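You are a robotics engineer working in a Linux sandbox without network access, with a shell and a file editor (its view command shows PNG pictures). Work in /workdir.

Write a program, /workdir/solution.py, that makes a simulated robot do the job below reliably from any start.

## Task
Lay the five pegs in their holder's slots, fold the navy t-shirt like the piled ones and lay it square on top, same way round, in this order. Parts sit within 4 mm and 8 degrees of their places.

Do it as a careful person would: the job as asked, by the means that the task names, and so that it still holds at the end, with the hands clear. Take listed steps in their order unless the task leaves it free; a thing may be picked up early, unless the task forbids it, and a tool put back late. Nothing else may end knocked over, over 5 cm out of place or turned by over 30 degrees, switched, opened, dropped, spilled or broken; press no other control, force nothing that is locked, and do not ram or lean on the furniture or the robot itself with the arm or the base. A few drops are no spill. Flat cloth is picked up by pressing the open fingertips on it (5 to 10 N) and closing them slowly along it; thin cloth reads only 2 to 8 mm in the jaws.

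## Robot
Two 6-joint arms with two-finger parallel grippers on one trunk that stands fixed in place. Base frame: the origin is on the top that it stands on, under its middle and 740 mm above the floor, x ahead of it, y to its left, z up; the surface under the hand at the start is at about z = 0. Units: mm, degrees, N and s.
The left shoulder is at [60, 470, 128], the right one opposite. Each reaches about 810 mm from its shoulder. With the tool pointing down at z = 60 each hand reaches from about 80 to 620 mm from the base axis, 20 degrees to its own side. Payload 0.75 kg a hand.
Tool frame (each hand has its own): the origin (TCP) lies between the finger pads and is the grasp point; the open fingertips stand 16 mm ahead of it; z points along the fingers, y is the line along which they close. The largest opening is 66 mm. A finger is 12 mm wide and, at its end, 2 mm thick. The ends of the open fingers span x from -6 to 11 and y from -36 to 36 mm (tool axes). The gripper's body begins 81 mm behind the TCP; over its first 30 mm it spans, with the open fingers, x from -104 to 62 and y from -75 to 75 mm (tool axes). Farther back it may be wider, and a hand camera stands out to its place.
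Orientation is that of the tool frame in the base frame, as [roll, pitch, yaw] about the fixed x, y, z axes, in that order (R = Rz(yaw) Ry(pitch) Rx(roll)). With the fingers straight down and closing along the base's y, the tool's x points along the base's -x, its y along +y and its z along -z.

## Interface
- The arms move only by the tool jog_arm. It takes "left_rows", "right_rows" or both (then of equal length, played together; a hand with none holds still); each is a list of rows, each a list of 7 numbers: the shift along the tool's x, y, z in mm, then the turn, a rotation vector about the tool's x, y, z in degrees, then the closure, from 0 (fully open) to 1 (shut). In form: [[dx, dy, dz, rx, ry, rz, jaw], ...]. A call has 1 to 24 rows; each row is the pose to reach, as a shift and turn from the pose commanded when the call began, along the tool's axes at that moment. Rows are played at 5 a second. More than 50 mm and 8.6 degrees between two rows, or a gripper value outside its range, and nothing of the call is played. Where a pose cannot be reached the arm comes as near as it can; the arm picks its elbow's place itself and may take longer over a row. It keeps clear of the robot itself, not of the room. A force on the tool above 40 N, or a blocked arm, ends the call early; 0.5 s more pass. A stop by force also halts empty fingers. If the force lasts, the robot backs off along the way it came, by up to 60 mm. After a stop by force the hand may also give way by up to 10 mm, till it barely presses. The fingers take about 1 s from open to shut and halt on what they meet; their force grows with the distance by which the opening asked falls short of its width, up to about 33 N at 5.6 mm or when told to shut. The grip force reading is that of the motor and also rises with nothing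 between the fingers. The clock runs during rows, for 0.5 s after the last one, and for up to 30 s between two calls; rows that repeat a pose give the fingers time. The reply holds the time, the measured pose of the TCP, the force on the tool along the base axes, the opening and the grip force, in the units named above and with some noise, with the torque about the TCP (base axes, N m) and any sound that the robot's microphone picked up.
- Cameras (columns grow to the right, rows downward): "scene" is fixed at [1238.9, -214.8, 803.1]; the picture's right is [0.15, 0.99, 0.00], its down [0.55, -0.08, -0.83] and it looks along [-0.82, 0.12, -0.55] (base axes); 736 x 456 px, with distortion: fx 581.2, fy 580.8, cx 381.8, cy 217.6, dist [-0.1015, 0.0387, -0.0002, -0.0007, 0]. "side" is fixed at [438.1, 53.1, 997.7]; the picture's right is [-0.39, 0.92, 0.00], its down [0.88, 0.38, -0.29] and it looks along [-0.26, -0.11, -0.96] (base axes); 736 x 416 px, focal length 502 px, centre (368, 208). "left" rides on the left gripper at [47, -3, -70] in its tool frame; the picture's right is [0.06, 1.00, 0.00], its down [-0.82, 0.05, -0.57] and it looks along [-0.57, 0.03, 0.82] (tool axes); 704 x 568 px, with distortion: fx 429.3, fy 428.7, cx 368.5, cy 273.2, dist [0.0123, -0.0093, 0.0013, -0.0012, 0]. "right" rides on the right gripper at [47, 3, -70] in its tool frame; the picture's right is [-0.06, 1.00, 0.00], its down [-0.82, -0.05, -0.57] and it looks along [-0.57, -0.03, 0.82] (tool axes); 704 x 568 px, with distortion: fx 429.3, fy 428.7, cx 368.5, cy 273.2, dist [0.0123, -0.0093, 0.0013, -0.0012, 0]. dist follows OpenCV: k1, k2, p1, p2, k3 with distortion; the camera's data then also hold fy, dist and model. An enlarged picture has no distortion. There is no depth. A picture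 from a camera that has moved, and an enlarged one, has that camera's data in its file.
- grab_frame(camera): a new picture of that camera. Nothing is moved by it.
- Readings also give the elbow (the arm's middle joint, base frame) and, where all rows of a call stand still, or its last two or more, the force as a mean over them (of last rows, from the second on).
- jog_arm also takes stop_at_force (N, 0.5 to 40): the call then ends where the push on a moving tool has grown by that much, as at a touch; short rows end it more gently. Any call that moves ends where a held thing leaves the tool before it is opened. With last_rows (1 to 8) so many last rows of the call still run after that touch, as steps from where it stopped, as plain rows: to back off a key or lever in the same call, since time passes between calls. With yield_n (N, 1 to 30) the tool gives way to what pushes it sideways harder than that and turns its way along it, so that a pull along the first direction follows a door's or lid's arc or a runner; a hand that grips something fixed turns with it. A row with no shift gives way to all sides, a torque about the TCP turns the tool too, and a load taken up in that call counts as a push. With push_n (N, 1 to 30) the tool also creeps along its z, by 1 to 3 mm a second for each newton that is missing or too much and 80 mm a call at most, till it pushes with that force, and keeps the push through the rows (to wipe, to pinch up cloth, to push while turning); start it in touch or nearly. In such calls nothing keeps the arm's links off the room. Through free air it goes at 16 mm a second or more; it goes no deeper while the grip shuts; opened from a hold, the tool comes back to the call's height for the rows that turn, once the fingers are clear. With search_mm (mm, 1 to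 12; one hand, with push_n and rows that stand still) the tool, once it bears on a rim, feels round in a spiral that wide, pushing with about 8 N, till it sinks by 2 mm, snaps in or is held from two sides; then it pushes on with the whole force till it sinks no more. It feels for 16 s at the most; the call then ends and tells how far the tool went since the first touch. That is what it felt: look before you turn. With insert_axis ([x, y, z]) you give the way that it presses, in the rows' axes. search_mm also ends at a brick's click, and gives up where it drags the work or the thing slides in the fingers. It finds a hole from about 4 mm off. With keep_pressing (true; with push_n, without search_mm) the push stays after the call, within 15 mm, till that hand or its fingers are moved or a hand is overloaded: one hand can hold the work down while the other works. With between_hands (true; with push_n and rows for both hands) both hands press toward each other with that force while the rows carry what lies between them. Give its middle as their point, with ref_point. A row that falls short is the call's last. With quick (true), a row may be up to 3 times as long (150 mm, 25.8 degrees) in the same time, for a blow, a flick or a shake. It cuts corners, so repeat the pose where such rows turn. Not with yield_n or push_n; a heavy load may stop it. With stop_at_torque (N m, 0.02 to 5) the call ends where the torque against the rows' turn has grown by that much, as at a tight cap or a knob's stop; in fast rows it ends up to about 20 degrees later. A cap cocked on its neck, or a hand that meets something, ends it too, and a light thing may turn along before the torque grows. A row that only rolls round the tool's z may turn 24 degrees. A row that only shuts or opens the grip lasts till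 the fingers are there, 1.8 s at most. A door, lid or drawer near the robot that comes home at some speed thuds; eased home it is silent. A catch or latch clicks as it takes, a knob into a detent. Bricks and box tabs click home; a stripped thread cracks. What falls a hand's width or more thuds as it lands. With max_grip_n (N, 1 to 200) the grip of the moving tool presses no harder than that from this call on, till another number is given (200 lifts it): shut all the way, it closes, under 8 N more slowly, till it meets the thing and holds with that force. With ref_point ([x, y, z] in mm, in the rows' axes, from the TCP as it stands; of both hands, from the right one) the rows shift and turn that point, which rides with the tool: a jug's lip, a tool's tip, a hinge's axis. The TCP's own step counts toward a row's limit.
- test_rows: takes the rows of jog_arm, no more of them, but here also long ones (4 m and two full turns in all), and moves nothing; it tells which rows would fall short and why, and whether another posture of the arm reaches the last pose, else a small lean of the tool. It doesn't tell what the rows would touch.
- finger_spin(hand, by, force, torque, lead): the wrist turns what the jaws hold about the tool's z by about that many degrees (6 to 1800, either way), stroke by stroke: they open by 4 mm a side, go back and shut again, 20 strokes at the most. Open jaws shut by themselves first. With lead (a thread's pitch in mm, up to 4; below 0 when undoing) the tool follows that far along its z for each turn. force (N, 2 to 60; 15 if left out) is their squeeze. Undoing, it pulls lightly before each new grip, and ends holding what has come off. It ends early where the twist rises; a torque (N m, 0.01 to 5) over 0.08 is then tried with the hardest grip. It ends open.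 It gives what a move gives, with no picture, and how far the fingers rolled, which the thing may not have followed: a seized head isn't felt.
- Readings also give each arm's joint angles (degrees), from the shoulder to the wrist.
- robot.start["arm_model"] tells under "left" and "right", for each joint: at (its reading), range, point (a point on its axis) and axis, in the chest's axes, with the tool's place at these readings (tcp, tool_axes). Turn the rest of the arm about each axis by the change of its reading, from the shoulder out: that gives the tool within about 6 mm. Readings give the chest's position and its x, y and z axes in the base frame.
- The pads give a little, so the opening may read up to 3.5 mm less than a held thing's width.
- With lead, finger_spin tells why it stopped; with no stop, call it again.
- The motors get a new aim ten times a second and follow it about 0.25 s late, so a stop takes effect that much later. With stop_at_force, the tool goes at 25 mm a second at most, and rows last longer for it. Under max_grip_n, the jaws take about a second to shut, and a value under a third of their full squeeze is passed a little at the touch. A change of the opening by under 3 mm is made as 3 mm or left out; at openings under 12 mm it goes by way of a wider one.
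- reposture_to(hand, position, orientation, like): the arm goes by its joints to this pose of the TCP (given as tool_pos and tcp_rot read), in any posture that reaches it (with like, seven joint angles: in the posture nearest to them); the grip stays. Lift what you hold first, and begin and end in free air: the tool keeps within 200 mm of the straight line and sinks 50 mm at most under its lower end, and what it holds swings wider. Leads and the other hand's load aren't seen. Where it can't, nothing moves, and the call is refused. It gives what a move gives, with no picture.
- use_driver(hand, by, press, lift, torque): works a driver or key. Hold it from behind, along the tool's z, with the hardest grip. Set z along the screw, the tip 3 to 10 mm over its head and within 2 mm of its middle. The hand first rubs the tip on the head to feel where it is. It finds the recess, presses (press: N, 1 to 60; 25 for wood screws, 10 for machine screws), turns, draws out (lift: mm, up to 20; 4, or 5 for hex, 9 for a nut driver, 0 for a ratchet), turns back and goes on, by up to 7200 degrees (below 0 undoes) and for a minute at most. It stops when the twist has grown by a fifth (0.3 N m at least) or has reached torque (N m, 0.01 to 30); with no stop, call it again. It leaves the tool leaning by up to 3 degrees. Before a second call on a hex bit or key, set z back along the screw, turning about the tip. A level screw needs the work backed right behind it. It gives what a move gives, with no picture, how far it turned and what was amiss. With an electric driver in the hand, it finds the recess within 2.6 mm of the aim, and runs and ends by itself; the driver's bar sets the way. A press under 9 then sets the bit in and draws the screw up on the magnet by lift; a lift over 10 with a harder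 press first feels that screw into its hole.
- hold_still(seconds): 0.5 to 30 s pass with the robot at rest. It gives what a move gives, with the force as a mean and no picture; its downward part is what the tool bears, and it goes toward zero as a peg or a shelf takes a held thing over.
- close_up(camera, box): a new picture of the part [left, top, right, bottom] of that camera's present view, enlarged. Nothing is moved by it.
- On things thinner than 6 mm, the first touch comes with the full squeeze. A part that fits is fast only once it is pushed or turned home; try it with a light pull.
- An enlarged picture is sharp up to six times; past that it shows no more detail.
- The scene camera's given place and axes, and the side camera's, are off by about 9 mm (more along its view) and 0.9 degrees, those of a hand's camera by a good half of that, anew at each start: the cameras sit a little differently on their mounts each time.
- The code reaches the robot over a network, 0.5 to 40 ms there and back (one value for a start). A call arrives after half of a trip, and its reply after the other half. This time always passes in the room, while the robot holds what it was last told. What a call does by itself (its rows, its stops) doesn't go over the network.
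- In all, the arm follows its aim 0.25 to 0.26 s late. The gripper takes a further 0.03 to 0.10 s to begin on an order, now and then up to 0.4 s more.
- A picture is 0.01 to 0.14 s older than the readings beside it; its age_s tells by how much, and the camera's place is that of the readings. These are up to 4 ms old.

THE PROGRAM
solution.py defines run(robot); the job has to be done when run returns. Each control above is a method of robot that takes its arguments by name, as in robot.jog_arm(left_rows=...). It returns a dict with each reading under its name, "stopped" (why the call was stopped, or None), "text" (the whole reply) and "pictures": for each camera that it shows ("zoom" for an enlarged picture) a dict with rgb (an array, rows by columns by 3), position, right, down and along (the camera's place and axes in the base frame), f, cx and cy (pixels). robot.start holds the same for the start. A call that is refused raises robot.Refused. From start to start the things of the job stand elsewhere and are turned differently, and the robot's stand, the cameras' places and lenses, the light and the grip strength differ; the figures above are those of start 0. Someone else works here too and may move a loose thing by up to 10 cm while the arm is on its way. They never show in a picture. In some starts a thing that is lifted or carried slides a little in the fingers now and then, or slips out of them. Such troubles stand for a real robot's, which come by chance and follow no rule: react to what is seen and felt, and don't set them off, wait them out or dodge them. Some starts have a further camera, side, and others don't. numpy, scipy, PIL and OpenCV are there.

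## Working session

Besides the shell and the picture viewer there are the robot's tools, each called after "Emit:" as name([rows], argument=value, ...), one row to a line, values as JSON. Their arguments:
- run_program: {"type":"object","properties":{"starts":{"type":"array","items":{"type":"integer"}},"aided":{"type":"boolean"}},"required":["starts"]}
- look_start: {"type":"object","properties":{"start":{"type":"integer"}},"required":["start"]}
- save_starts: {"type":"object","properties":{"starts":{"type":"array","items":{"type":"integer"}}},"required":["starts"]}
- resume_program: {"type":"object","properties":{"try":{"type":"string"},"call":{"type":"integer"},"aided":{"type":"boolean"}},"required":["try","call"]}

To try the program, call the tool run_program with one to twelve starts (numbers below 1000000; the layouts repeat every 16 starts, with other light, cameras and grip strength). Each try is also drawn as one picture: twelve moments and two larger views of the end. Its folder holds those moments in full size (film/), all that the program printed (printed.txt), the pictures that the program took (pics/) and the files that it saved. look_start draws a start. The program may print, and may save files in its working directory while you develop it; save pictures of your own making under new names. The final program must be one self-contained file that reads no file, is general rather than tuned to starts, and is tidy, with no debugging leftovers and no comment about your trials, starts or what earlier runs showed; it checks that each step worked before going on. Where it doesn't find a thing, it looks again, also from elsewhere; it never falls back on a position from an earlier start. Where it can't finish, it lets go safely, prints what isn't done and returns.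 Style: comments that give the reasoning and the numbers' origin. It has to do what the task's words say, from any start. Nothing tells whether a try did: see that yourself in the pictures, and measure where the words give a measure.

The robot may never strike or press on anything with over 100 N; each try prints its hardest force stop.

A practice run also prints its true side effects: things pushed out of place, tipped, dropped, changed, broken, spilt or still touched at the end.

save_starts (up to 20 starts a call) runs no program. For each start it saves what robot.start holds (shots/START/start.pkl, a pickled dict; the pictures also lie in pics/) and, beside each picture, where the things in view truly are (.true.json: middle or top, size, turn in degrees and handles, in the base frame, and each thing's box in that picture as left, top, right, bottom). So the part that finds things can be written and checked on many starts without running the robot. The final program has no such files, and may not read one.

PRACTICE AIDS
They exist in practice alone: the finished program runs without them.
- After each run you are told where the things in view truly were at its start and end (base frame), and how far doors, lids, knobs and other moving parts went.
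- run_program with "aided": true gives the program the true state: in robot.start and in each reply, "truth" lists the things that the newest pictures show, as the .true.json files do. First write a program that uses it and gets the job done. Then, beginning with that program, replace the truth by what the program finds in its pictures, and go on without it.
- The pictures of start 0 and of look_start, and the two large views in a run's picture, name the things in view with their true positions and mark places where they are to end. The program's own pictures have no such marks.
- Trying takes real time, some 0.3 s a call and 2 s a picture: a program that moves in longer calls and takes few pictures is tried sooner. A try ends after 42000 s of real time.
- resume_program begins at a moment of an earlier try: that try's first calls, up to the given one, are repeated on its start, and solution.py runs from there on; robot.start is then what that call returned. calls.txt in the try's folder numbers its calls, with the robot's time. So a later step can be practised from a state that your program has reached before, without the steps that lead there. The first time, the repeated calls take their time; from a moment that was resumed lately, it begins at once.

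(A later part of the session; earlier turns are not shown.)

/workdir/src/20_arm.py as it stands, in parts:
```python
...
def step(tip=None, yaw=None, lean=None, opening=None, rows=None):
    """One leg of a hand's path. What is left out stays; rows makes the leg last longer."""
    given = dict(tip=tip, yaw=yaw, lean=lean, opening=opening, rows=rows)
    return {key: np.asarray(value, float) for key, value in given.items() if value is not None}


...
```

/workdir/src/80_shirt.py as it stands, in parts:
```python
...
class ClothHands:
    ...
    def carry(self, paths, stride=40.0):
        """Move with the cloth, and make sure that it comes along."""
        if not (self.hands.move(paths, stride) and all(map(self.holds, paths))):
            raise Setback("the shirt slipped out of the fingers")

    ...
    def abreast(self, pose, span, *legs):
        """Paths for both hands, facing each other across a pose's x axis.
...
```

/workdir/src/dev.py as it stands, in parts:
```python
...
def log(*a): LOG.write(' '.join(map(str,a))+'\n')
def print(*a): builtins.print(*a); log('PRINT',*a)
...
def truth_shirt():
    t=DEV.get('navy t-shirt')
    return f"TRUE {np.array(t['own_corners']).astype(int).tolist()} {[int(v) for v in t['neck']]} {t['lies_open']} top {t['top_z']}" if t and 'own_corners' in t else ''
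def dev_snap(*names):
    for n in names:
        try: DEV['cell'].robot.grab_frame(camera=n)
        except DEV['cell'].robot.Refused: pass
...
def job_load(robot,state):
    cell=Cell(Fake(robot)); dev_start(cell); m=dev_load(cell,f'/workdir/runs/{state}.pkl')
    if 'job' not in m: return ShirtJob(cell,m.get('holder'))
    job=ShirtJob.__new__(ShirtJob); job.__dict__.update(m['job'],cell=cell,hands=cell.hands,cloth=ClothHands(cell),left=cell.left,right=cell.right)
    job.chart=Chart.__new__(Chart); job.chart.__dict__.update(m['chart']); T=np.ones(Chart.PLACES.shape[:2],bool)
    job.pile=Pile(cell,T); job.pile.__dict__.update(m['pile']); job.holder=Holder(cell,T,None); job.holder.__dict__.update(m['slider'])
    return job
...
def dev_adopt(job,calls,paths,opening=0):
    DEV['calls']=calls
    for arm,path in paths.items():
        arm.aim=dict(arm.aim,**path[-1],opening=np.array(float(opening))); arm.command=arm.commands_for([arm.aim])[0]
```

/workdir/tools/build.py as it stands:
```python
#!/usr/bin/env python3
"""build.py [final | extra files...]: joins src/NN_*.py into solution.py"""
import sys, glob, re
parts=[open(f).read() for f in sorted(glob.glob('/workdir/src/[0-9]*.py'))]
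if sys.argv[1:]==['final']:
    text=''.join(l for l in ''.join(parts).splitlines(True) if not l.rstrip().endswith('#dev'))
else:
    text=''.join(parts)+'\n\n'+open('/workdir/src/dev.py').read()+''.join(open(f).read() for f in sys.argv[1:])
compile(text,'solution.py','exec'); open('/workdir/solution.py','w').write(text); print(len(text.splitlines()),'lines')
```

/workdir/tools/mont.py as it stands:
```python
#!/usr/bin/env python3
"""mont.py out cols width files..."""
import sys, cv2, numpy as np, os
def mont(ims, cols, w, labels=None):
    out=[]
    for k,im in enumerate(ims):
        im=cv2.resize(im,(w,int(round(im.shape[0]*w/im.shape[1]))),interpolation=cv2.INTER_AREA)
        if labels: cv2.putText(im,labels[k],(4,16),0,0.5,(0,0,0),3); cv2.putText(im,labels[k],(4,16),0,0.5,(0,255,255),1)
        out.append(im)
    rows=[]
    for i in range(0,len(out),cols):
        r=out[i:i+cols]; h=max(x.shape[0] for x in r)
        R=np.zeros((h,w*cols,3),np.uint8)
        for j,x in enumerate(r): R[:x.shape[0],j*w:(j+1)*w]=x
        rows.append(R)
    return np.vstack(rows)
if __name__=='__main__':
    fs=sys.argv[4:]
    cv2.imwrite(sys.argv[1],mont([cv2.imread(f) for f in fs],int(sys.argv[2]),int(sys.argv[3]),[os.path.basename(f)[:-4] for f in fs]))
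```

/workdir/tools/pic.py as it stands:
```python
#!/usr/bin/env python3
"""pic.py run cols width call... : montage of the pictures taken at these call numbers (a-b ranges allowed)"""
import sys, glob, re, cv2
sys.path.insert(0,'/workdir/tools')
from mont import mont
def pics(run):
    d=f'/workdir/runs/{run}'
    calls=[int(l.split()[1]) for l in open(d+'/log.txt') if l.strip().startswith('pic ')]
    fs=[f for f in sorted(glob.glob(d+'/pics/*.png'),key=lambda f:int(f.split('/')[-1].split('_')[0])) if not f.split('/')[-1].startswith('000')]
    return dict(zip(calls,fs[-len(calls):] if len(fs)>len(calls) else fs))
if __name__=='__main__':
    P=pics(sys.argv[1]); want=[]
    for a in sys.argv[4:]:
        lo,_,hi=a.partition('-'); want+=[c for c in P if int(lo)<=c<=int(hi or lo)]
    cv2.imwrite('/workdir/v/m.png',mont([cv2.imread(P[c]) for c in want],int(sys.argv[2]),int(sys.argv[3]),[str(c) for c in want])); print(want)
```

Emit:
resume_program(try="039_start11", call=219, aided=true)

```text
start 11: the program crashed; ended at 434 s after 25 calls; force stops 0; side effects: ft tee is still touched; picture: runs/043_start11/film.png
truly, at the start (base frame, mm): peg holder middle [288.0, -412.0, 8.0], turned -102.0 degrees; line peg middle [442.0, -335.0, 8.0], turned 163.0 degrees; line peg middle [452.0, -61.0, 8.0], turned 118.0 degrees; line peg middle [371.0, -181.0, 8.0], turned 142.0 degrees; line peg middle [470.0, -215.0, 8.0], turned 125.0 degrees; line peg middle [242.0, -109.0, 8.0], turned -26.0 degrees; navy t-shirt middle [326.0, 178.0, 26.0], its own corners (two of the hem, then the upper outer ends) [[375.0, 211.0, 6.0], [359.0, 160.0, 2.0], [310.0, 209.0, 1.0], [356.0, 35.0, 7.0]], the middle of its top edge [294.0, 132.0, 2.0], 20%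 lying open
truly, at the end (base frame, mm): peg holder middle [289.0, -412.0, 8.0], turned -99.0 degrees; line peg middle [356.0, -422.0, 14.0], turned -100.0 degrees; line peg middle [221.0, -401.0, 14.0], turned 81.0 degrees; line peg middle [324.0, -416.0, 14.0], turned -99.0 degrees; line peg middle [290.0, -413.0, 14.0], turned 80.0 degrees; line peg middle [257.0, -407.0, 14.0], turned 80.0 degrees; navy t-shirt middle [349.0, -4.0, 19.0], its own corners (two of the hem, then the upper outer ends) [[159.0, -184.0, 2.0], [147.0, 167.0, 7.0], [382.0, 252.0, 53.0], [410.0, -248.0, 70.0]], the middle of its top edge [403.0, -3.0, 2.0], 59% lying open; piled t-shirt middle [343.0, 490.0, 31.0], turned 114.0 degrees; piled t-shirt middle [331.0, 491.0, 10.0], turned 111.0 degrees
Traceback (most recent call last):
  File "solution.py", line 2254, in run
    c.carry(path((125,420),(125,385),(175,338),*legs,yaw=Y)); snap(tag); dev_snap('side')
    ~~~~~~~^^^^^^^^^^^^^^^^^^^^^^^^^^^^^^^^^^^^^^^^^^^^^^^^^
  File "solution.py", line 1797, in carry
    if not (self.hands.move(paths, stride) and all(map(self.holds, paths))):
            ~~~~~~~~~~~~~~~^^^^^^^^^^^^^^^
  File "solution.py", line 300, in move
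    if not self._play(rows[first:first + self.ROWS], options):
           ~~~~~~~~~~^^^^^^^^^^^^^^^^^^^^^^^^^^^^^^^^^^^^^^^^
  File "solution.py", line 372, in _play
    reply = self.robot.jog_arm(**arguments, **options)
  File "solution.py", line 2155, in call
    r=v(**kw); DEV['calls']=DEV.get('calls',0)+1
Refused: row 1 steps farther than a row can; nothing moved
```

```bash
cd /workdir && cut -c1-260 runs/043_start11/log.txt; ls runs/043_start11/pics; python3 tools/mont.py v/m.png 3 600 runs/043_start11/pics/*.png
```

```text
    t=356.5 w=37 #220 n=18 l tip=[249.3 236.8 416.6] miss=[-0.7  0.8 -3.4] F=[ 2.4 -2.   3.2] w=3.5
    t=356.5 w=37 #220 n=18 r tip=[ 251.1 -232.5  422. ] miss=[1.1 3.5 2. ] F=[ 1.   0.7 -0.5] w=2.8
    t=357.7 w=45 #221 n=3 r tip=[ 250.9 -233.   421.8] miss=[0.9 3.  1.8] F=[-0.9 -0.2 -3.5] w=2.8
    pic 222 scene
SNAP yaw215 TRUE [[226, -173, 57], [248, 161, 65], [245, 249, 412], [273, -231, 441]] [256, -13, 307] 0.14 top 450.0
    t=363.1 w=86 #223 n=24 l tip=[256.7 235.3 264.5] miss=[-1.6 -0.7 -4.5] F=[-0.6 -0.4  2.3] w=3.5
    t=363.1 w=86 #223 n=24 r tip=[ 260.7 -233.7  272. ] miss=[2.4 2.3 3.1] F=[-0.2  0.6  1. ] w=2.8
    t=368.4 w=131 #224 n=24 l tip=[376.  234.9 168.7] miss=[ 0.1 -1.1 -2.8] F=[-2.8  0.5 -1.3] w=3.5
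    t=368.4 w=131 #224 n=24 r tip=[ 379.9 -231.9  176.5] miss=[4.  4.1 5. ] F=[-3.5 -0.1 -1.6] w=2.6
    t=371.4 w=158 #225 n=12 l tip=[420.4 235.3  25.3] miss=[ 0.4 -0.7  0.3] F=[ 1.  -0.6  2. ] w=3.5
    t=371.4 w=158 #225 n=12 r tip=[ 422.4 -232.9   28.4] miss=[2.4 3.1 3.4] F=[0.2 0.3 1.6] w=2.5
    pic 226 scene
SNAP V1 TRUE [[151, -188, 2], [137, 161, 10], [415, 250, 20], [441, -228, 47]] [388, -4, 2] 0.62 top 58.0
    pic 227 side
    t=376.8 w=209 #228 n=24 l tip=[319.5 236.1 255.2] miss=[-0.5  0.1 -2.8] F=[ 1.1  0.4 -2.4] w=3.5
    t=376.8 w=209 #228 n=24 r tip=[ 322.7 -233.7  263.1] miss=[2.7 2.3 5.1] F=[ 0.5 -0.2 -2.3] w=2.4
    t=382.2 w=253 #229 n=24 l tip=[222.1 237.2 360.8] miss=[-1.9  1.2 -2.8] F=[ 0.3 -0.1 -3.1] w=3.5
    t=382.2 w=253 #229 n=24 r tip=[ 225.4 -234.2  368.1] miss=[1.4 1.8 4.5] F=[ 1.1  0.5 -2.6] w=2.2
    t=384.3 w=270 #230 n=8 l tip=[146.  239.3 421.7] miss=[-4.   3.3 -3.3] F=[-0.3  0.4 -2.2] w=3.5
    t=384.3 w=270 #230 n=8 r tip=[ 151.  -234.6  429.6] miss=[1.  1.4 4.6] F=[ 0.2 -0.5 -2.4] w=2.2
    t=389.7 w=310 #231 n=24 l tip=[277.8 235.1 258.6] miss=[ 0.8 -0.9 -4.2] F=[-0.7 -1.2  2. ] w=3.5
    t=389.7 w=310 #231 n=24 r tip=[ 279.4 -233.1  267.3] miss=[2.4 2.9 4.5] F=[ 0.3  0.1 -0.1] w=2.2
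    t=395.2 w=354 #232 n=24 l tip=[399.7 234.4 170.5] miss=[ 0.3 -1.6 -2. ] F=[-4.5  1.9 -0.8] w=3.5
    t=395.2 w=354 #232 n=24 r tip=[ 403.2 -231.   177.5] miss=[3.8 5.  5. ] F=[-2.6 -1.2 -1.5] w=2.2
    t=398.0 w=375 #233 n=11 l tip=[457.3 233.3  19.2] miss=[ 2.3 -2.7 -0.8] F=[-3.7  0.8  0.7] w=3.5
    t=398.0 w=375 #233 n=11 r tip=[ 459.2 -232.5   25. ] miss=[4.2 3.5 5. ] F=[-4.9 -1.   0.7] w=2.2
    pic 234 scene
SNAP V2 TRUE [[161, -185, 2], [153, 152, 12], [452, 249, 13], [473, -218, 44]] [402, -3, 2] 0.65 top 53.0
    pic 235 side
    t=403.4 w=421 #236 n=24 l tip=[319.2 237.4 255.2] miss=[-0.8  1.4 -2.8] F=[-0.5 -0.1 -2.3] w=3.4
    t=403.4 w=421 #236 n=24 r tip=[ 321.8 -233.   263. ] miss=[1.8 3.  5. ] F=[ 1.7  0.  -2.5] w=2.2
    t=408.8 w=454 #237 n=24 l tip=[222.9 237.7 359.9] miss=[-1.1  1.7 -3.7] F=[-0.1 -0.2 -4.1] w=3.4
    t=408.8 w=454 #237 n=24 r tip=[ 225.2 -235.4  368.1] miss=[1.2 0.6 4.5] F=[-0.7  0.6 -2.8] w=2.2
    t=410.9 w=469 #238 n=8 l tip=[147.2 237.2 421.3] miss=[-2.8  1.2 -3.7] F=[ 0.1  0.3 -2.6] w=3.4
    t=410.9 w=469 #238 n=8 r tip=[ 148.2 -235.9  429.5] miss=[-1.8  0.1  4.5] F=[-0.2  1.5 -3. ] w=2.2
    t=416.4 w=510 #239 n=24 l tip=[277.9 235.3 262.1] miss=[ 0.9 -0.7 -2.7] F=[-0.7  0.1  1.5] w=3.4
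    t=416.4 w=510 #239 n=24 r tip=[ 279.7 -233.3  268.7] miss=[2.7 2.7 3.9] F=[0.9 1.3 0.2] w=2.2
    t=421.8 w=566 #240 n=24 l tip=[399.9 234.5 175.1] miss=[ 0.5 -1.5 -1.9] F=[-3.9 -0.1 -1.4] w=3.4
    t=421.8 w=566 #240 n=24 r tip=[ 403.2 -231.5  180.9] miss=[3.8 4.5 4. ] F=[-3.7 -0.8 -1.5] w=2.2
    t=427.1 w=629 #241 n=24 l tip=[409.7 237.2  92. ] miss=[ 1.8  1.2 -5.4] F=[ 4.3 -1.4  0. ] w=3.4
    t=427.1 w=629 #241 n=24 r tip=[ 411.7 -234.   102.8] miss=[3.9 2.  5.4] F=[-0.8 -0.1  0.4] w=2.2
    t=432.4 w=692 #242 n=24 l tip=[392.7 237.3  65.1] miss=[ 3.1  1.3 -5.9] F=[ 3.2 -0.7  0.7] w=3.4
    t=432.4 w=692 #242 n=24 r tip=[ 393.2 -235.6   71.5] miss=[3.6 0.4 0.5] F=[ 3.8  1.6 -0.8] w=2.2
    t=434.2 w=713 #243 n=24 l tip=[387.7 237.8  58.1] miss=[-14.6   1.8  13.9] F=[ 3.8 -2.1 -0.8] w=3.4 !! None ['right hand out of reach, approached as far as the arm can: row 6 (row 6: joint 6 at its end (1 is at the shoulder); short by 4.0 mm and 8.0 degree
    t=434.2 w=713 #243 n=24 r tip=[ 387.6 -234.4   65. ] miss=[-14.7   1.6  20.8] F=[ 4.   1.9 -1.2] w=2.2 !! None ['right hand out of reach, approached as far as the arm can: row 6 (row 6: joint 6 at its end (1 is at the shoulder); short by 4.0 mm and 8.0 deg
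257_scene.json
257_scene.png
260_scene.json
260_scene.png
264_scene.json
264_scene.png
265_side.json
265_side.png
273_scene.json
273_scene.png
274_side.json
274_side.png
```

View /workdir/v/m.png

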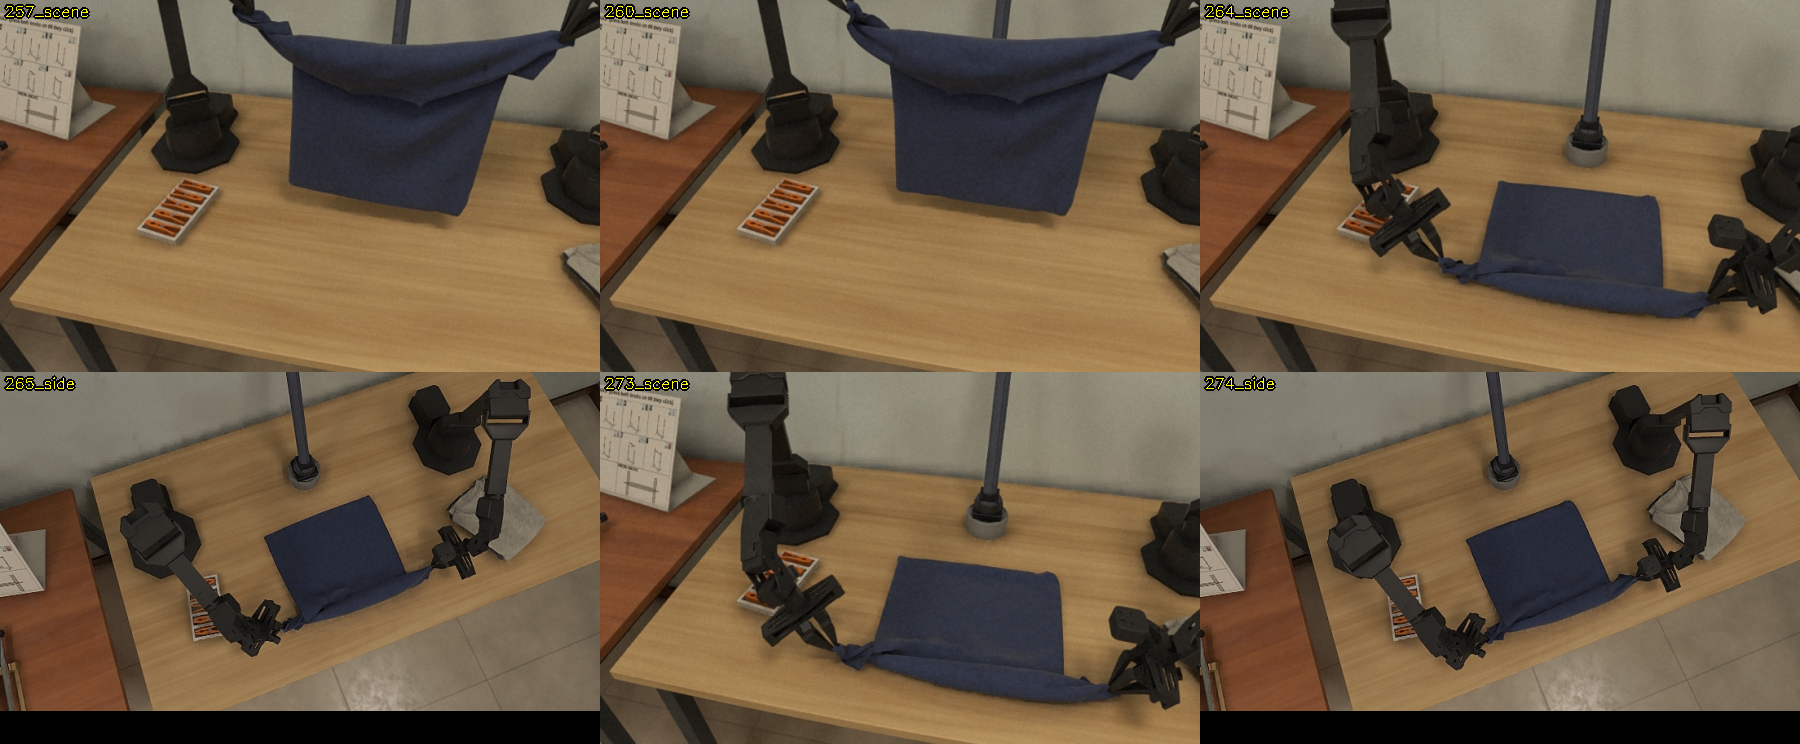

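```bash
cd /workdir && cat > exp/r.py <<'EOF'
def run(robot):
    job=job_load(robot,'039_start11/room'); c=job.cloth; H=job.hands; L,R=H.both; E=np.eye(4)
    dev_adopt(job,219,c.abreast(E,472,(250,420,30)))
    def path(*legs,span=472,yaw=-60):
        p=c.abreast(E,span,*[(x,z,30) for x,z in legs])
        for s in p[R]: s['yaw']=np.array(float(yaw))
        return p
    def snap(tag):
        dev_snap('scene'); log('SNAP',tag,truth_shirt())
    c.carry(path((250,420),yaw=-90)); c.carry({R:[step(rows=3)]}); snap('yaw-90')
    for tag,span,legs,more in (('V3',472,[(430,155),(420,115),(382,60),(382,45)],[(460,42),(485,20)]),
                     ('V4',435,[(430,135)],[(430,25)]),
                     ('V5',435,[(430,150),(420,110),(395,60)],[(400,45),(450,40),(470,20)])):
        c.carry(path((135,420),(135,385),(185,338),*legs,span=span)); snap(tag+'a')
        c.carry(path(*more,span=span)); snap(tag+'b')
        if tag!='V5': c.carry(path((400,170),(200,390),(150,425)))
EOF
python3 tools/build.py exp/r.py && echo built
```

```text
2254 lines
built
```

Emit:
resume_program(try="039_start11", call=219, aided=true)

```text
start 11: the program ran to its end; ended at 382 s after 18 calls; force stops 0; side effects: ft tee is still touched; picture: runs/044_start11/film.png
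truly, at the start (base frame, mm): peg holder middle [288.0, -412.0, 8.0], turned -102.0 degrees; line peg middle [442.0, -335.0, 8.0], turned 163.0 degrees; line peg middle [452.0, -61.0, 8.0], turned 118.0 degrees; line peg middle [371.0, -181.0, 8.0], turned 142.0 degrees; line peg middle [470.0, -215.0, 8.0], turned 125.0 degrees; line peg middle [242.0, -109.0, 8.0], turned -26.0 degrees; navy t-shirt middle [326.0, 178.0, 26.0], its own corners (two of the hem, then the upper outer ends) [[375.0, 211.0, 6.0], [359.0, 160.0, 2.0], [310.0, 209.0, 1.0], [356.0, 35.0, 7.0]], the middle of its top edge [294.0, 132.0, 2.0], 20% lying open
truly, at the end (base frame, mm): peg holder middle [289.0, -412.0, 8.0], turned -99.0 degrees; line peg middle [356.0, -422.0, 14.0], turned -100.0 degrees; line peg middle [221.0, -401.0, 14.0], turned 81.0 degrees; line peg middle [324.0, -416.0, 14.0], turned -99.0 degrees; line peg middle [290.0, -413.0, 14.0], turned 80.0 degrees; line peg middle [257.0, -407.0, 14.0], turned 80.0 degrees; navy t-shirt middle [372.0, -13.0, 8.0], its own corners (two of the hem, then the upper outer ends) [[173.0, -206.0, 2.0], [139.0, 128.0, 3.0], [467.0, 232.0, 15.0], [468.0, -201.0, 52.0]], the middle of its top edge [398.0, -7.0, 2.0], 68% lying open; piled t-shirt middle [343.0, 490.0, 31.0], turned 114.0 degrees; piled t-shirt middle [331.0, 491.0, 10.0], turned 111.0 degrees
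```

```bash
cd /workdir && grep -a "SNAP\|!!" runs/044_start11/log.txt | cut -c1-200;  python3 tools/mont.py v/m.png 3 600 $(ls runs/044_start11/pics/*.png | tail -7)
```

```text
SNAP yaw-90 TRUE [[223, -199, 94], [247, 135, 70], [245, 249, 412], [255, -223, 448]] [244, -14, 310] 0.14 top 453.0
SNAP V3a TRUE [[178, -201, 2], [148, 135, 10], [375, 251, 37], [378, -222, 75]] [403, -8, 2] 0.56 top 79.0
SNAP V3b TRUE [[181, -205, 2], [149, 132, 9], [482, 251, 16], [481, -218, 52]] [403, -6, 2] 0.69 top 55.0
SNAP V4a TRUE [[171, -206, 2], [138, 129, 11], [425, 232, 128], [427, -202, 166]] [409, -12, 3] 0.62 top 169.0
SNAP V4b TRUE [[171, -206, 2], [138, 129, 11], [425, 232, 20], [426, -202, 57]] [398, -8, 2] 0.67 top 60.0
SNAP V5a TRUE [[173, -206, 2], [139, 127, 3], [390, 231, 52], [390, -204, 91]] [400, -8, 2] 0.61 top 94.0
SNAP V5b TRUE [[173, -206, 2], [139, 128, 3], [467, 232, 15], [468, -201, 52]] [398, -7, 2] 0.68 top 55.0
```

View /workdir/v/m.png

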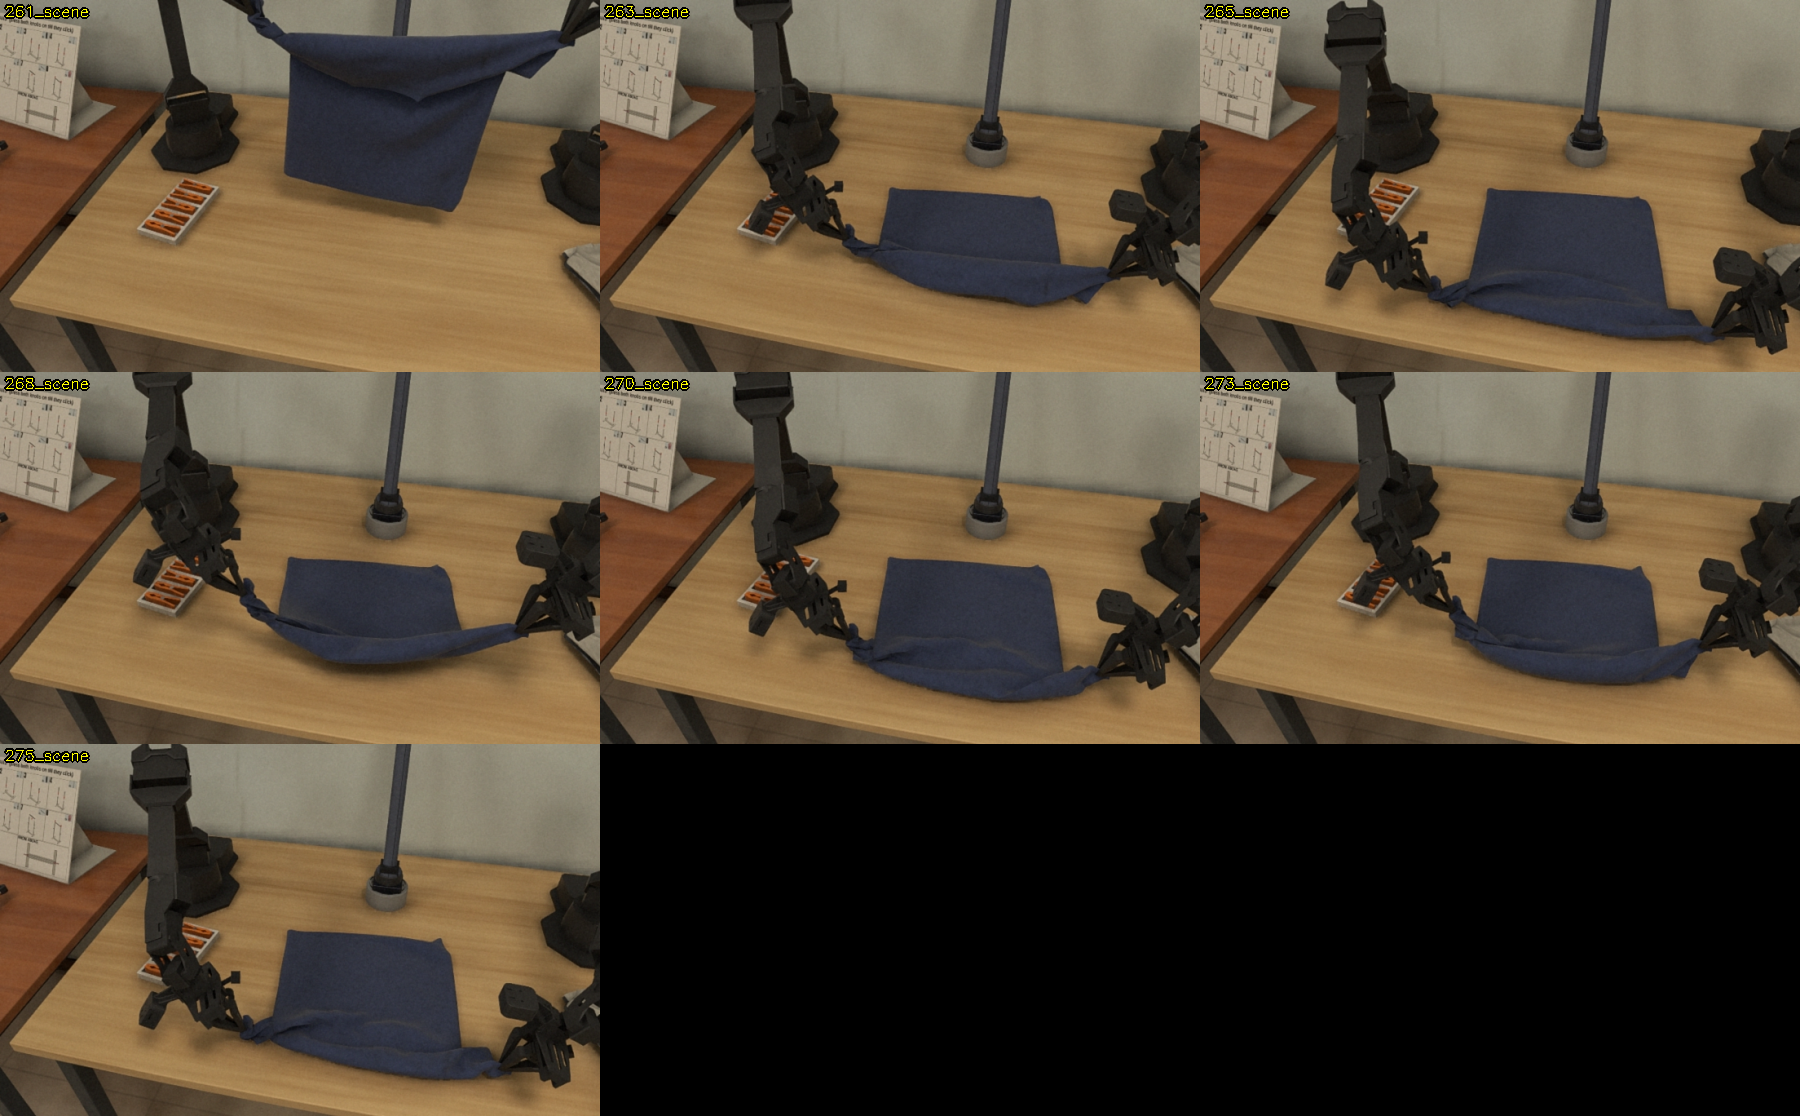

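```bash
cd /workdir
ls runs/025_start0/pics/*.png | tail -22; grep -a "TRUE\|pic" runs/025_start0/log.txt | cut -c1-200 | tail -30; cat tools/hangs.py
```

```text
runs/025_start0/pics/244_scene.png
runs/025_start0/pics/245_side.png
runs/025_start0/pics/247_scene.png
runs/025_start0/pics/250_scene.png
runs/025_start0/pics/251_side.png
    pic 205 scene
    pic 206 side
    pic 208 scene
    pic 211 scene
    pic 212 side
#!/usr/bin/env python3
"""hangs.py run first-call [cam] [cols] [width]: pictures of one camera from a call on"""
import sys,cv2
sys.path.insert(0,'/workdir/tools')
from mont import mont
from pic import pics
a=sys.argv+[None]*4; P=pics(a[1]); lo,_,hi=a[2].partition('-'); cs=[c for c in P if int(lo)<=c<=int(hi or 9999) and (a[3] or 'scene') in P[c]]
cv2.imwrite('/workdir/v/m.png',mont([cv2.imread(P[c]) for c in cs],int(a[4] or 4),int(a[5] or 460),[str(c) for c in cs])); print(cs)
```

```bash
cd /workdir && cat runs/025_start0/log.txt | cut -c1-170 | tail -24; python3 - <<'EOF'
import sys; sys.path.insert(0,'tools')
from pic import pics
P=pics('038_start8'); print([ (c,P[c].split('/')[-1]) for c in P if 270<c<295])
P=pics('036_start1'); print([ (c,P[c].split('/')[-1]) for c in P if 275<c<300])
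EOF
```

```text
    t=339.4 w=132 #203 n=6 r tip=[448.7  53.    4.8] miss=[-2.9 16.  -2.2] F=[-4.8 -5.8  7.3] w=3.5
PINCH 1 3.0 [('right', 3.5, array([448.7,  53. ,   4.8]), array([-2.9, 16. ]), 24)]
    t=343.8 w=168 #204 n=19 l tip=[252.9 343.2 398.3] miss=[ 2.9 -1.8 -1.7] F=[ 2.  -0.8  2.3] w=3.1
    t=343.8 w=168 #204 n=19 r tip=[ 249.8 -108.6  393.9] miss=[-0.2  6.4 -6.1] F=[3.9 3.1 3.3] w=3.1
    pic 205 scene
    pic 206 side
  SHIRT [[282, 240, 40], [259, -84, 51], [256, -128, 381], [256, 362, 391]] [300.0, 109.0, 291.0] 0.18 412.0
friction [3.  5.5 6.  2.2 2.4 3.3] [ 2.4  2.4 -3.  -0.4  3.5  3.9]
SAVED s1 after call 206
    t=347.6 w=199 #207 n=16 l tip=[520.2 345.   21. ] miss=[ 0.2  0.  -4. ] F=[ 1.4 -0.2  0.9] w=3.1
    t=347.6 w=199 #207 n=16 r tip=[ 514.2 -109.3   21.3] miss=[-5.8  5.7 -3.7] F=[ 0.3 -0.2  1. ] w=3.1
    pic 208 scene
  SHIRT [[226, 248, 10], [233, -89, 12], [518, -128, 8], [523, 364, 13]] [582.0, 108.0, -45.0] 0.73 36.0
friction [3.  5.5 6.  2.2 2.4 3.3] [ 2.4  2.4 -3.  -0.4  3.5  3.9]
SAVED s2 after call 208
    t=349.9 w=216 #209 n=6 l tip=[518.8 344.3 110.8] miss=[-1.2 -0.7 -4.2] F=[ 0.5 -0.8 -1.5] w=30.1
    t=349.9 w=216 #209 n=6 r tip=[ 516.2 -109.2  109. ] miss=[-3.8  5.8 -6. ] F=[-0.1  0.1 -2. ] w=30.1
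    t=353.2 w=220 #210 n=14 l tip=[268.7 495.8 296.4] miss=[-1.3 -4.2 -3.6] F=[-0.6  0.9 -1.7] w=63.3
    t=353.2 w=220 #210 n=14 r tip=[ 267.1 -496.4  301. ] miss=[-2.9  3.6  1. ] F=[-0.2  0.6 -2.2] w=65.8
    pic 211 scene
    pic 212 side
  SHIRT [[226, 248, 10], [233, -89, 12], [516, -128, 8], [524, 366, 13]] [577.0, 108.0, -48.0] 0.73 38.0
friction [3.  5.5 6.  2.2 2.4 3.3] [ 2.4  2.4 -3.  -0.4  3.5  3.9]
SAVED s3 after call 212
[(271, '301_right.png'), (272, '302_scene.png'), (278, '308_scene.png'), (282, '312_left.png'), (283, '313_right.png'), (284, '314_scene.png'), (286, '316_left.png'), (287, '317_right.png'), (288, '318_scene.png'), (290, '320_left.png'), (291, '321_right.png'), (292, '322_scene.png')]
[(276, '313_right.png'), (277, '314_scene.png'), (282, '319_scene.png'), (286, '323_left.png'), (287, '324_right.png'), (288, '325_scene.png'), (295, '332_left.png'), (296, '333_right.png'), (297, '334_scene.png')]
```

```bash
cd /workdir && A=runs/025_start0/pics; B=runs/036_start1/pics; C=runs/038_start8/pics; python3 tools/mont.py v/m.png 3 600 $A/244_scene.png $A/245_side.png $A/247_scene.png $B/319_scene.png $B/325_scene.png $B/334_scene.png $C/308_scene.png $B/332_left.png $B/333_right.png; grep -a "HANG\|CHECK" runs/036_start1/log.txt runs/038_start8/log.txt runs/038_start10/log.txt runs/039_start11/log.txt | cut -c1-200
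```

```text
runs/036_start1/log.txt:HANG -125 10.5 109 TRUE [[251, -157, 222], [277, -12, 150], [267, 238, 390], [245, -235, 417]] [222, 37, 342] 0.16 top 450.0
runs/036_start1/log.txt:HANG 131 20.1 164 TRUE [[250, -257, 421], [272, -58, 165], [267, 252, 391], [233, -66, 79]] [264, 165, 246] 0.2 top 447.0
runs/036_start1/log.txt:HANG 131 6.4 164 TRUE [[248, -258, 420], [286, -67, 161], [255, 246, 412], [251, -115, 61]] [252, 147, 174] 0.23 top 435.0
runs/036_start1/log.txt:HANG 3 4.7 172 TRUE [[274, -197, 68], [267, 147, 59], [254, 250, 411], [253, -245, 410]] [279, 14, 308] 0.14 top 435.0
runs/036_start1/log.txt:CHECK [565.4   3. ] -0.3 [ 4.3 23.7 38.9 66.8] TRUE [[99, -168, 3], [116, 168, 1], [484, 229, 13], [462, -241, 6]] [493, 28, 2] 0.83 top 46.0
runs/038_start8/log.txt:HANG -146 9.4 139 TRUE [[263, 48, 159], [241, 242, 405], [223, 177, 156], [239, -251, 405]] [246, -96, 188] 0.21 top 432.0
runs/038_start8/log.txt:HANG -140 12.1 190 TRUE [[170, -156, 68], [268, 178, 80], [242, 226, 425], [249, -251, 409]] [292, -3, 314] 0.22 top 435.0
runs/038_start8/log.txt:HANG -6 4.4 183 TRUE [[269, -144, 39], [251, 201, 75], [242, 234, 424], [250, -244, 404]] [302, 12, 300] 0.2 top 434.0
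runs/038_start8/log.txt:HANG 127 13.4 153 TRUE [[259, -274, 418], [266, -41, 194], [242, 238, 426], [256, -120, 98]] [241, 134, 222] 0.15 top 436.0
runs/038_start8/log.txt:HANG 140 8.0 165 TRUE [[258, -278, 419], [279, -46, 177], [247, 250, 423], [245, -134, 80]] [249, 133, 180] 0.16 top 442.0
runs/038_start8/log.txt:HANG -4 3.8 193 TRUE [[272, -172, 61], [255, 172, 71], [247, 247, 423], [254, -251, 410]] [261, 4, 305] 0.13 top 442.0
runs/038_start10/log.txt:HANG 168 15.1 208 TRUE [[240, 40, 159], [251, 239, 414], [226, 205, 221], [246, -255, 422]] [235, -75, 215] 0.21 top 443.0
runs/038_start10/log.txt:HANG -141 8.6 172 TRUE [[202, 4, 212], [251, 250, 412], [273, 121, 65], [253, -253, 420]] [272, -141, 170] 0.23 top 428.0
runs/038_start10/log.txt:HANG -9 6.7 139 TRUE [[268, -132, 41], [281, 194, 66], [261, 247, 402], [254, -260, 420]] [284, -13, 309] 0.14 top 428.0
runs/039_start11/log.txt:HANG 137 [ 33.9 163.8] TRUE [[252, -154, 60], [262, 181, 59], [246, 254, 415], [242, -264, 427]] [217, 7, 325] 0.14 top 438.0
runs/039_start11/log.txt:HANG 89 [128.4 144.6] TRUE [[258, 50, 168], [246, 244, 414], [221, 150, 104], [243, -259, 427]] [238, -115, 192] 0.16 top 437.0
runs/039_start11/log.txt:HANG 119 [ 53.5 138.4] TRUE [[230, -187, 78], [257, 147, 66], [247, 248, 412], [241, -260, 427]] [257, -11, 304] 0.14 top 437.0
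runs/039_start11/log.txt:HANG 120 [57.7 99.2] TRUE [[235, -187, 78], [251, 148, 65], [247, 248, 412], [241, -261, 427]] [256, -11, 304] 0.14 top 437.0
runs/039_start11/log.txt:HANG 120 [ 57.6 106.7] TRUE [[233, -187, 78], [251, 148, 65], [247, 248, 412], [241, -261, 427]] [256, -11, 304] 0.14 top 437.0
runs/039_start11/log.txt:HANG 62 [123.5 121. ] TRUE [[268, 37, 170], [247, 242, 412], [208, 125, 93], [240, -260, 427]] [219, -6, 325] 0.18 top 438.0
runs/039_start11/log.txt:HANG 104 [ 79.4 113.7] TRUE [[211, -196, 148], [243, 135, 78], [254, 243, 401], [240, -260, 424]] [230, -15, 320] 0.15 top 437.0
runs/039_start11/log.txt:HANG 105 [ 77.9 113.2] TRUE [[220, -199, 147], [243, 135, 78], [253, 243, 401], [240, -260, 424]] [230, -15, 319] 0.14 top 437.0
runs/039_start11/log.txt:HANG 105 [ 77.3 112.6] TRUE [[220, -200, 147], [244, 135, 77], [254, 243, 400], [239, -261, 424]] [230, -16, 319] 0.14 top 437.0
```

View /workdir/v/m.png

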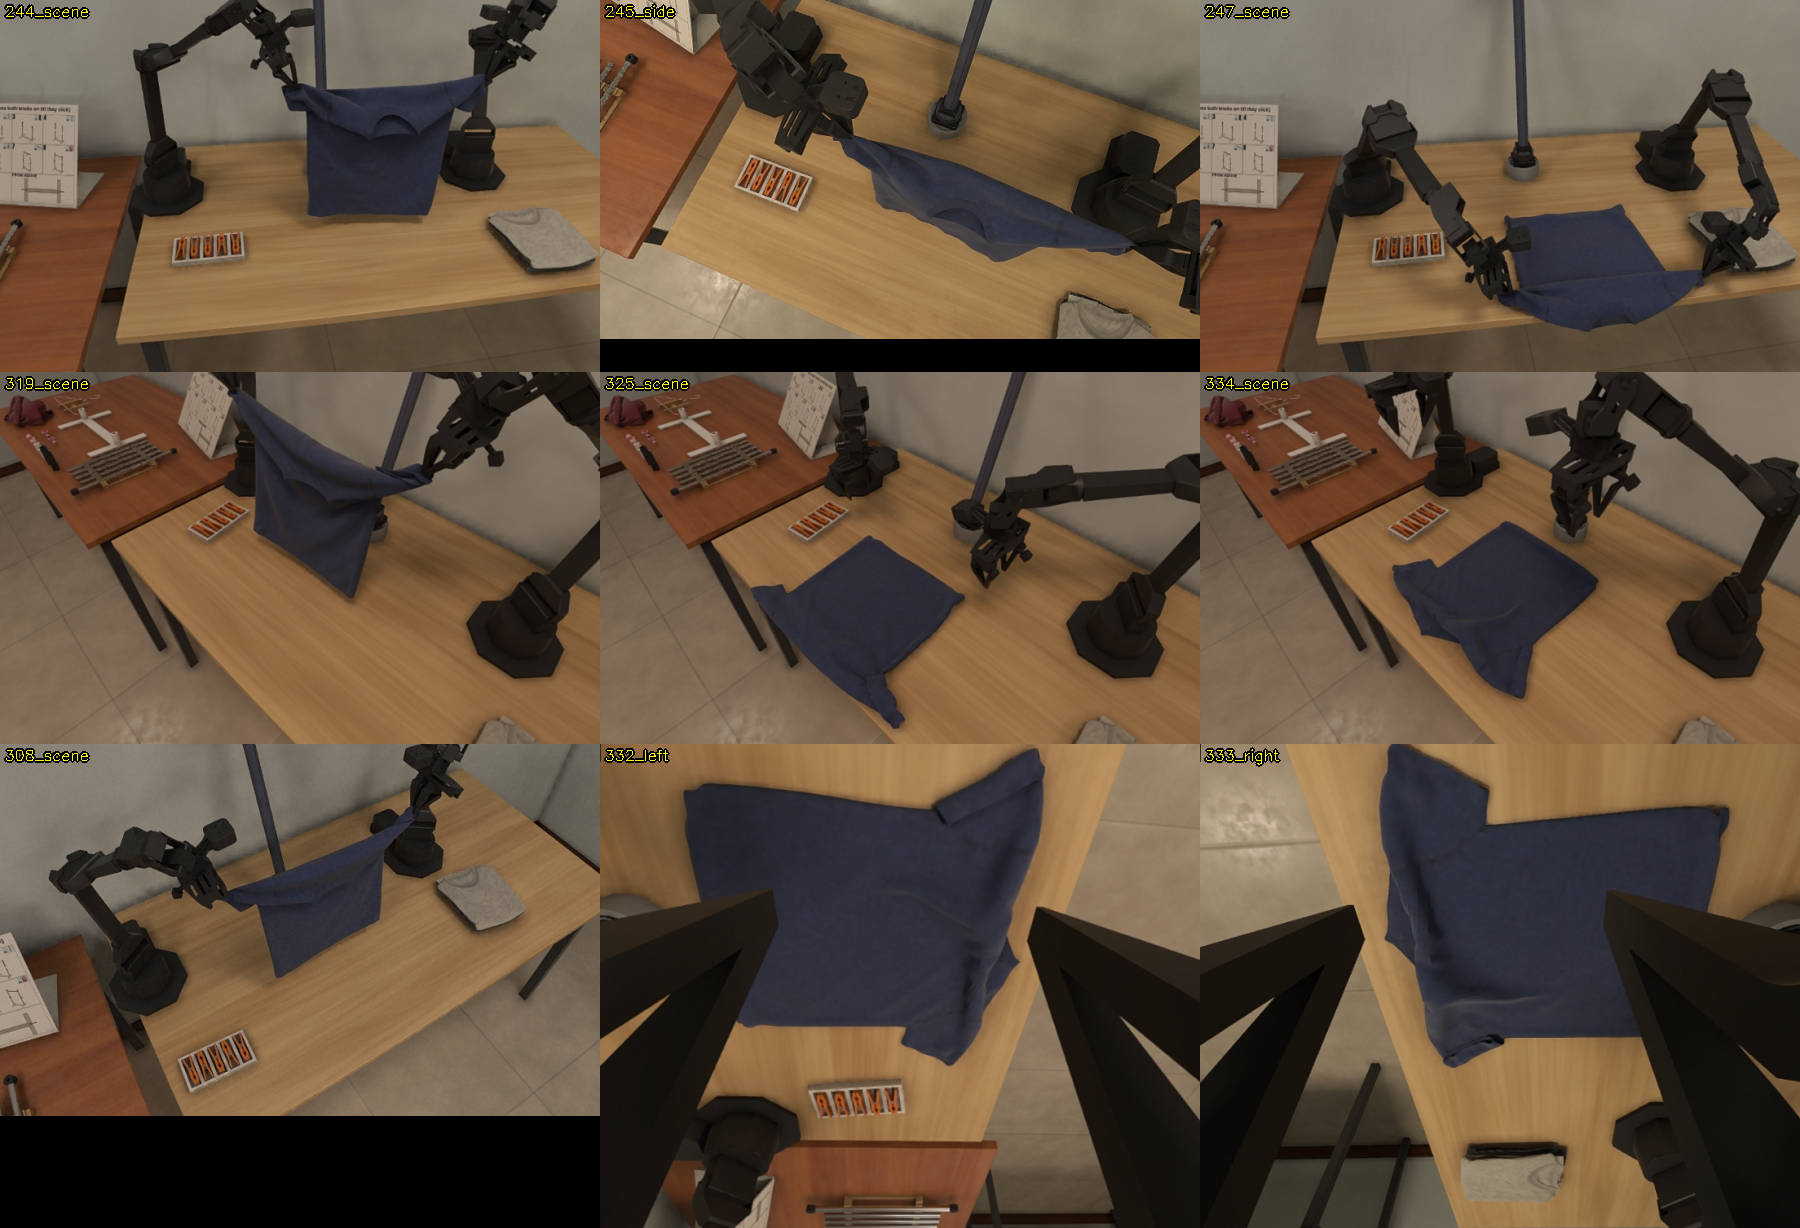

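```bash
cd /workdir && cat tools/t_hang.py; cat tools/lib.py; sed -n 1,400p src/30_sight.py | grep -n "def \|class "; grep -n "def \|class " src/40_calibration.py
```

```text
exec(open('/workdir/tools/lib.py').read())
from pic import pics
ims=[];lab=[]
def kind(l):
    c=np.array(eval(l[l.index('TRUE')+5:l.index(']]')+2])); o=np.argsort(-c[:,2])[:2]; o=sorted(o,key=lambda i:-c[i,1]); return '-'.join(['H1','H2','S2','S1'][i] for i in o)
for r in sys.argv[1:]:
    P=pics(r); L=open(f'/workdir/runs/{r}/log.txt').read().split('\n')
    R=Run(r,os.path.basename(sorted(glob.glob(f'/workdir/runs/{r}/*.pkl'))[-1])[:-4])
    for i,l in enumerate(L):
        if l.startswith('HANG'):
            c=int(L[i-1].split()[1]); v=R.view(P[c]); plane=frame((250,0,0),(0,-90,0)); ch=Chart([v],0,plane); p=ch.cloth(); low=p[p[:,0]<310]
            band=lambda z:(np.abs(p[:,0]-z)<1.5).sum()*2
            print(r,c,kind(l),'area',len(p)*4//1000,'low',len(low)*4//1000,'y',low[:,1].mean().round(),'sd',low[:,1].std().round(),'bottom',p[:,0].min(),'top',p[np.abs(p[:,1])<60][:,0].max(),'widths',[band(z) for z in (300,250,200,150,100)],l.split()[1:3])
            ims.append(chart_picture(ch,[v],carry(plane,at_height(Chart.PLACES,0)))[::-1,320-190:320+190][90:]); lab.append(f'{r[4:]} {c} {kind(l)}')
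cv2.imwrite('/workdir/v/m.png',mont(ims,4,450,lab))
import sys, glob, pickle, json, time, os
sys.path.insert(0,'/workdir/tools')
from mont import mont
exec(''.join(open(f).read() for f in sorted(glob.glob('/workdir/src/[0-8]*.py'))))
np.set_printoptions(precision=1,suppress=True,linewidth=200)
log=print
_d=open('/workdir/src/dev.py').read(); exec(_d[_d.index('def chart_picture'):_d.index('def log_chart')])
def log_chart(*a): pass
class Run:
    def __init__(s,d,state='state'):
        s.d=f'/workdir/runs/{d}'; s.st=pickle.load(open(f'{s.d}/{state}.pkl' if '/' not in state else f'/workdir/runs/{state}.pkl','rb')); start=pickle.load(open('/workdir/shots/0/start.pkl','rb')); s.cams={}
        for n,c in s.st['cams'].items():
            arm=None
            if n!='scene': arm=Arm(n,start); arm.__dict__.update(s.st['arms'][n])
            cam=s.cams[n]=Camera(n,arm); cam.errors[:]=c['errors']; cam.wood_samples=c['wood_samples']; cam.fingers=c['fingers']
    def files(s,cam=''): return sorted(glob.glob(f'{s.d}/pics/*{cam}.png'))
    def view(s,n):
        f=n if isinstance(n,str) else glob.glob(f'{s.d}/pics/{n:03d}_*.png')[0]
        p=json.load(open(f[:-4]+'.json')); p['rgb']=cv2.imread(f)[...,::-1].copy(); return View(s.cams[os.path.basename(f)[:-4].split('_')[1]],p)
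def rectify(v,pose,z,half=(60,100),res=6):
    g=np.stack(np.meshgrid(np.arange(-half[1],half[1],1/res),np.arange(-half[0],half[0],1/res)),-1)[...,::-1]
    return v.sample(v.rgb[...,::-1],carry(pose,at_height(g,z))).clip(0,255).astype('u1')
3:def picture_pose(picture):
10:def blurred(image, sigma):
14:def disc(radius):
18:def grown(mask, radius):
22:class Camera:
25:    def __init__(self, name, arm=None):
33:    def learn_wood(self, view):
41:    def wood(self):
45:class View:
52:    def __init__(self, camera, picture):
64:    def pose_with(self, errors):
70:    def place(self):
75:    def tool(self):
79:    def project(self, points, pose=None):
92:    def locate(self, pixels, z):
100:    def pixels_per_mm(self, point):
103:    def sample(self, image, points):
110:    def smooth(self):
114:    def redness(self):
118:    def blueness(self):
122:    def brightness(self):
128:    def lit(self):
132:    def orange(self):
137:    def pale_orange(self):
142:    def grey(self):
147:    def navy(self):
153:    def wood(self):
159:    def clear(self):
186:def in_work_area(place):
190:class PegPatch:
195:    def __init__(self, view, centre, reach=75, lowest=PEG_BOTTOM, pale=False):
206:    def draw(self, pose, parts=PEG_PARTS, lowest=None):
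215:    def search(self, centre):
228:    def weight(self, pose, sigma):
234:    def judge(self, pose):
242:def fit_peg(patches, pose, sizes):
249:        def misfit(trial):
261:def find_pegs(view, least=0.6):
287:def rim_edges():
300:def fit_holder(view, pose, sizes, ranges=(4, 3, 2, 1.5, 1)):
329:        def misfit(trial):
340:def search_holder(view, area=WORK_AREA):
367:def find_holder(view, near=None, sizes=(8, 8, 3, 0.7, 0.7, 5)):
8:def vantage(arm, target, distance, turn=0.0, lean=0.0):
25:def fingertip_corners(dark):
37:class Eyes:
44:    def __init__(self, robot, hands):
55:    def look(self, name):
59:    def study(self, view):
66:    def conclude(self):
78:    def holder(self):
82:    def pegs(self):
85:    def _find_fingers(self, camera, views):
101:    def _record(self, view):
120:    def _identify(self, seen):
134:    def _solve(self):
139:        def misfit(unknowns):
167:class Cell:
175:    def __init__(self, robot):
181:    def rest_step(self, arm):
185:    def rest(self, *arms):
194:    def rise_step(self, arm, height=130):
198:    def view_from(self, arm, pose_step):
203:    def look_at(self, place, distance):
209:    def let_go(self):
218:    def calibrate(self):
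233:    def _study_target(self, arm, number):
```

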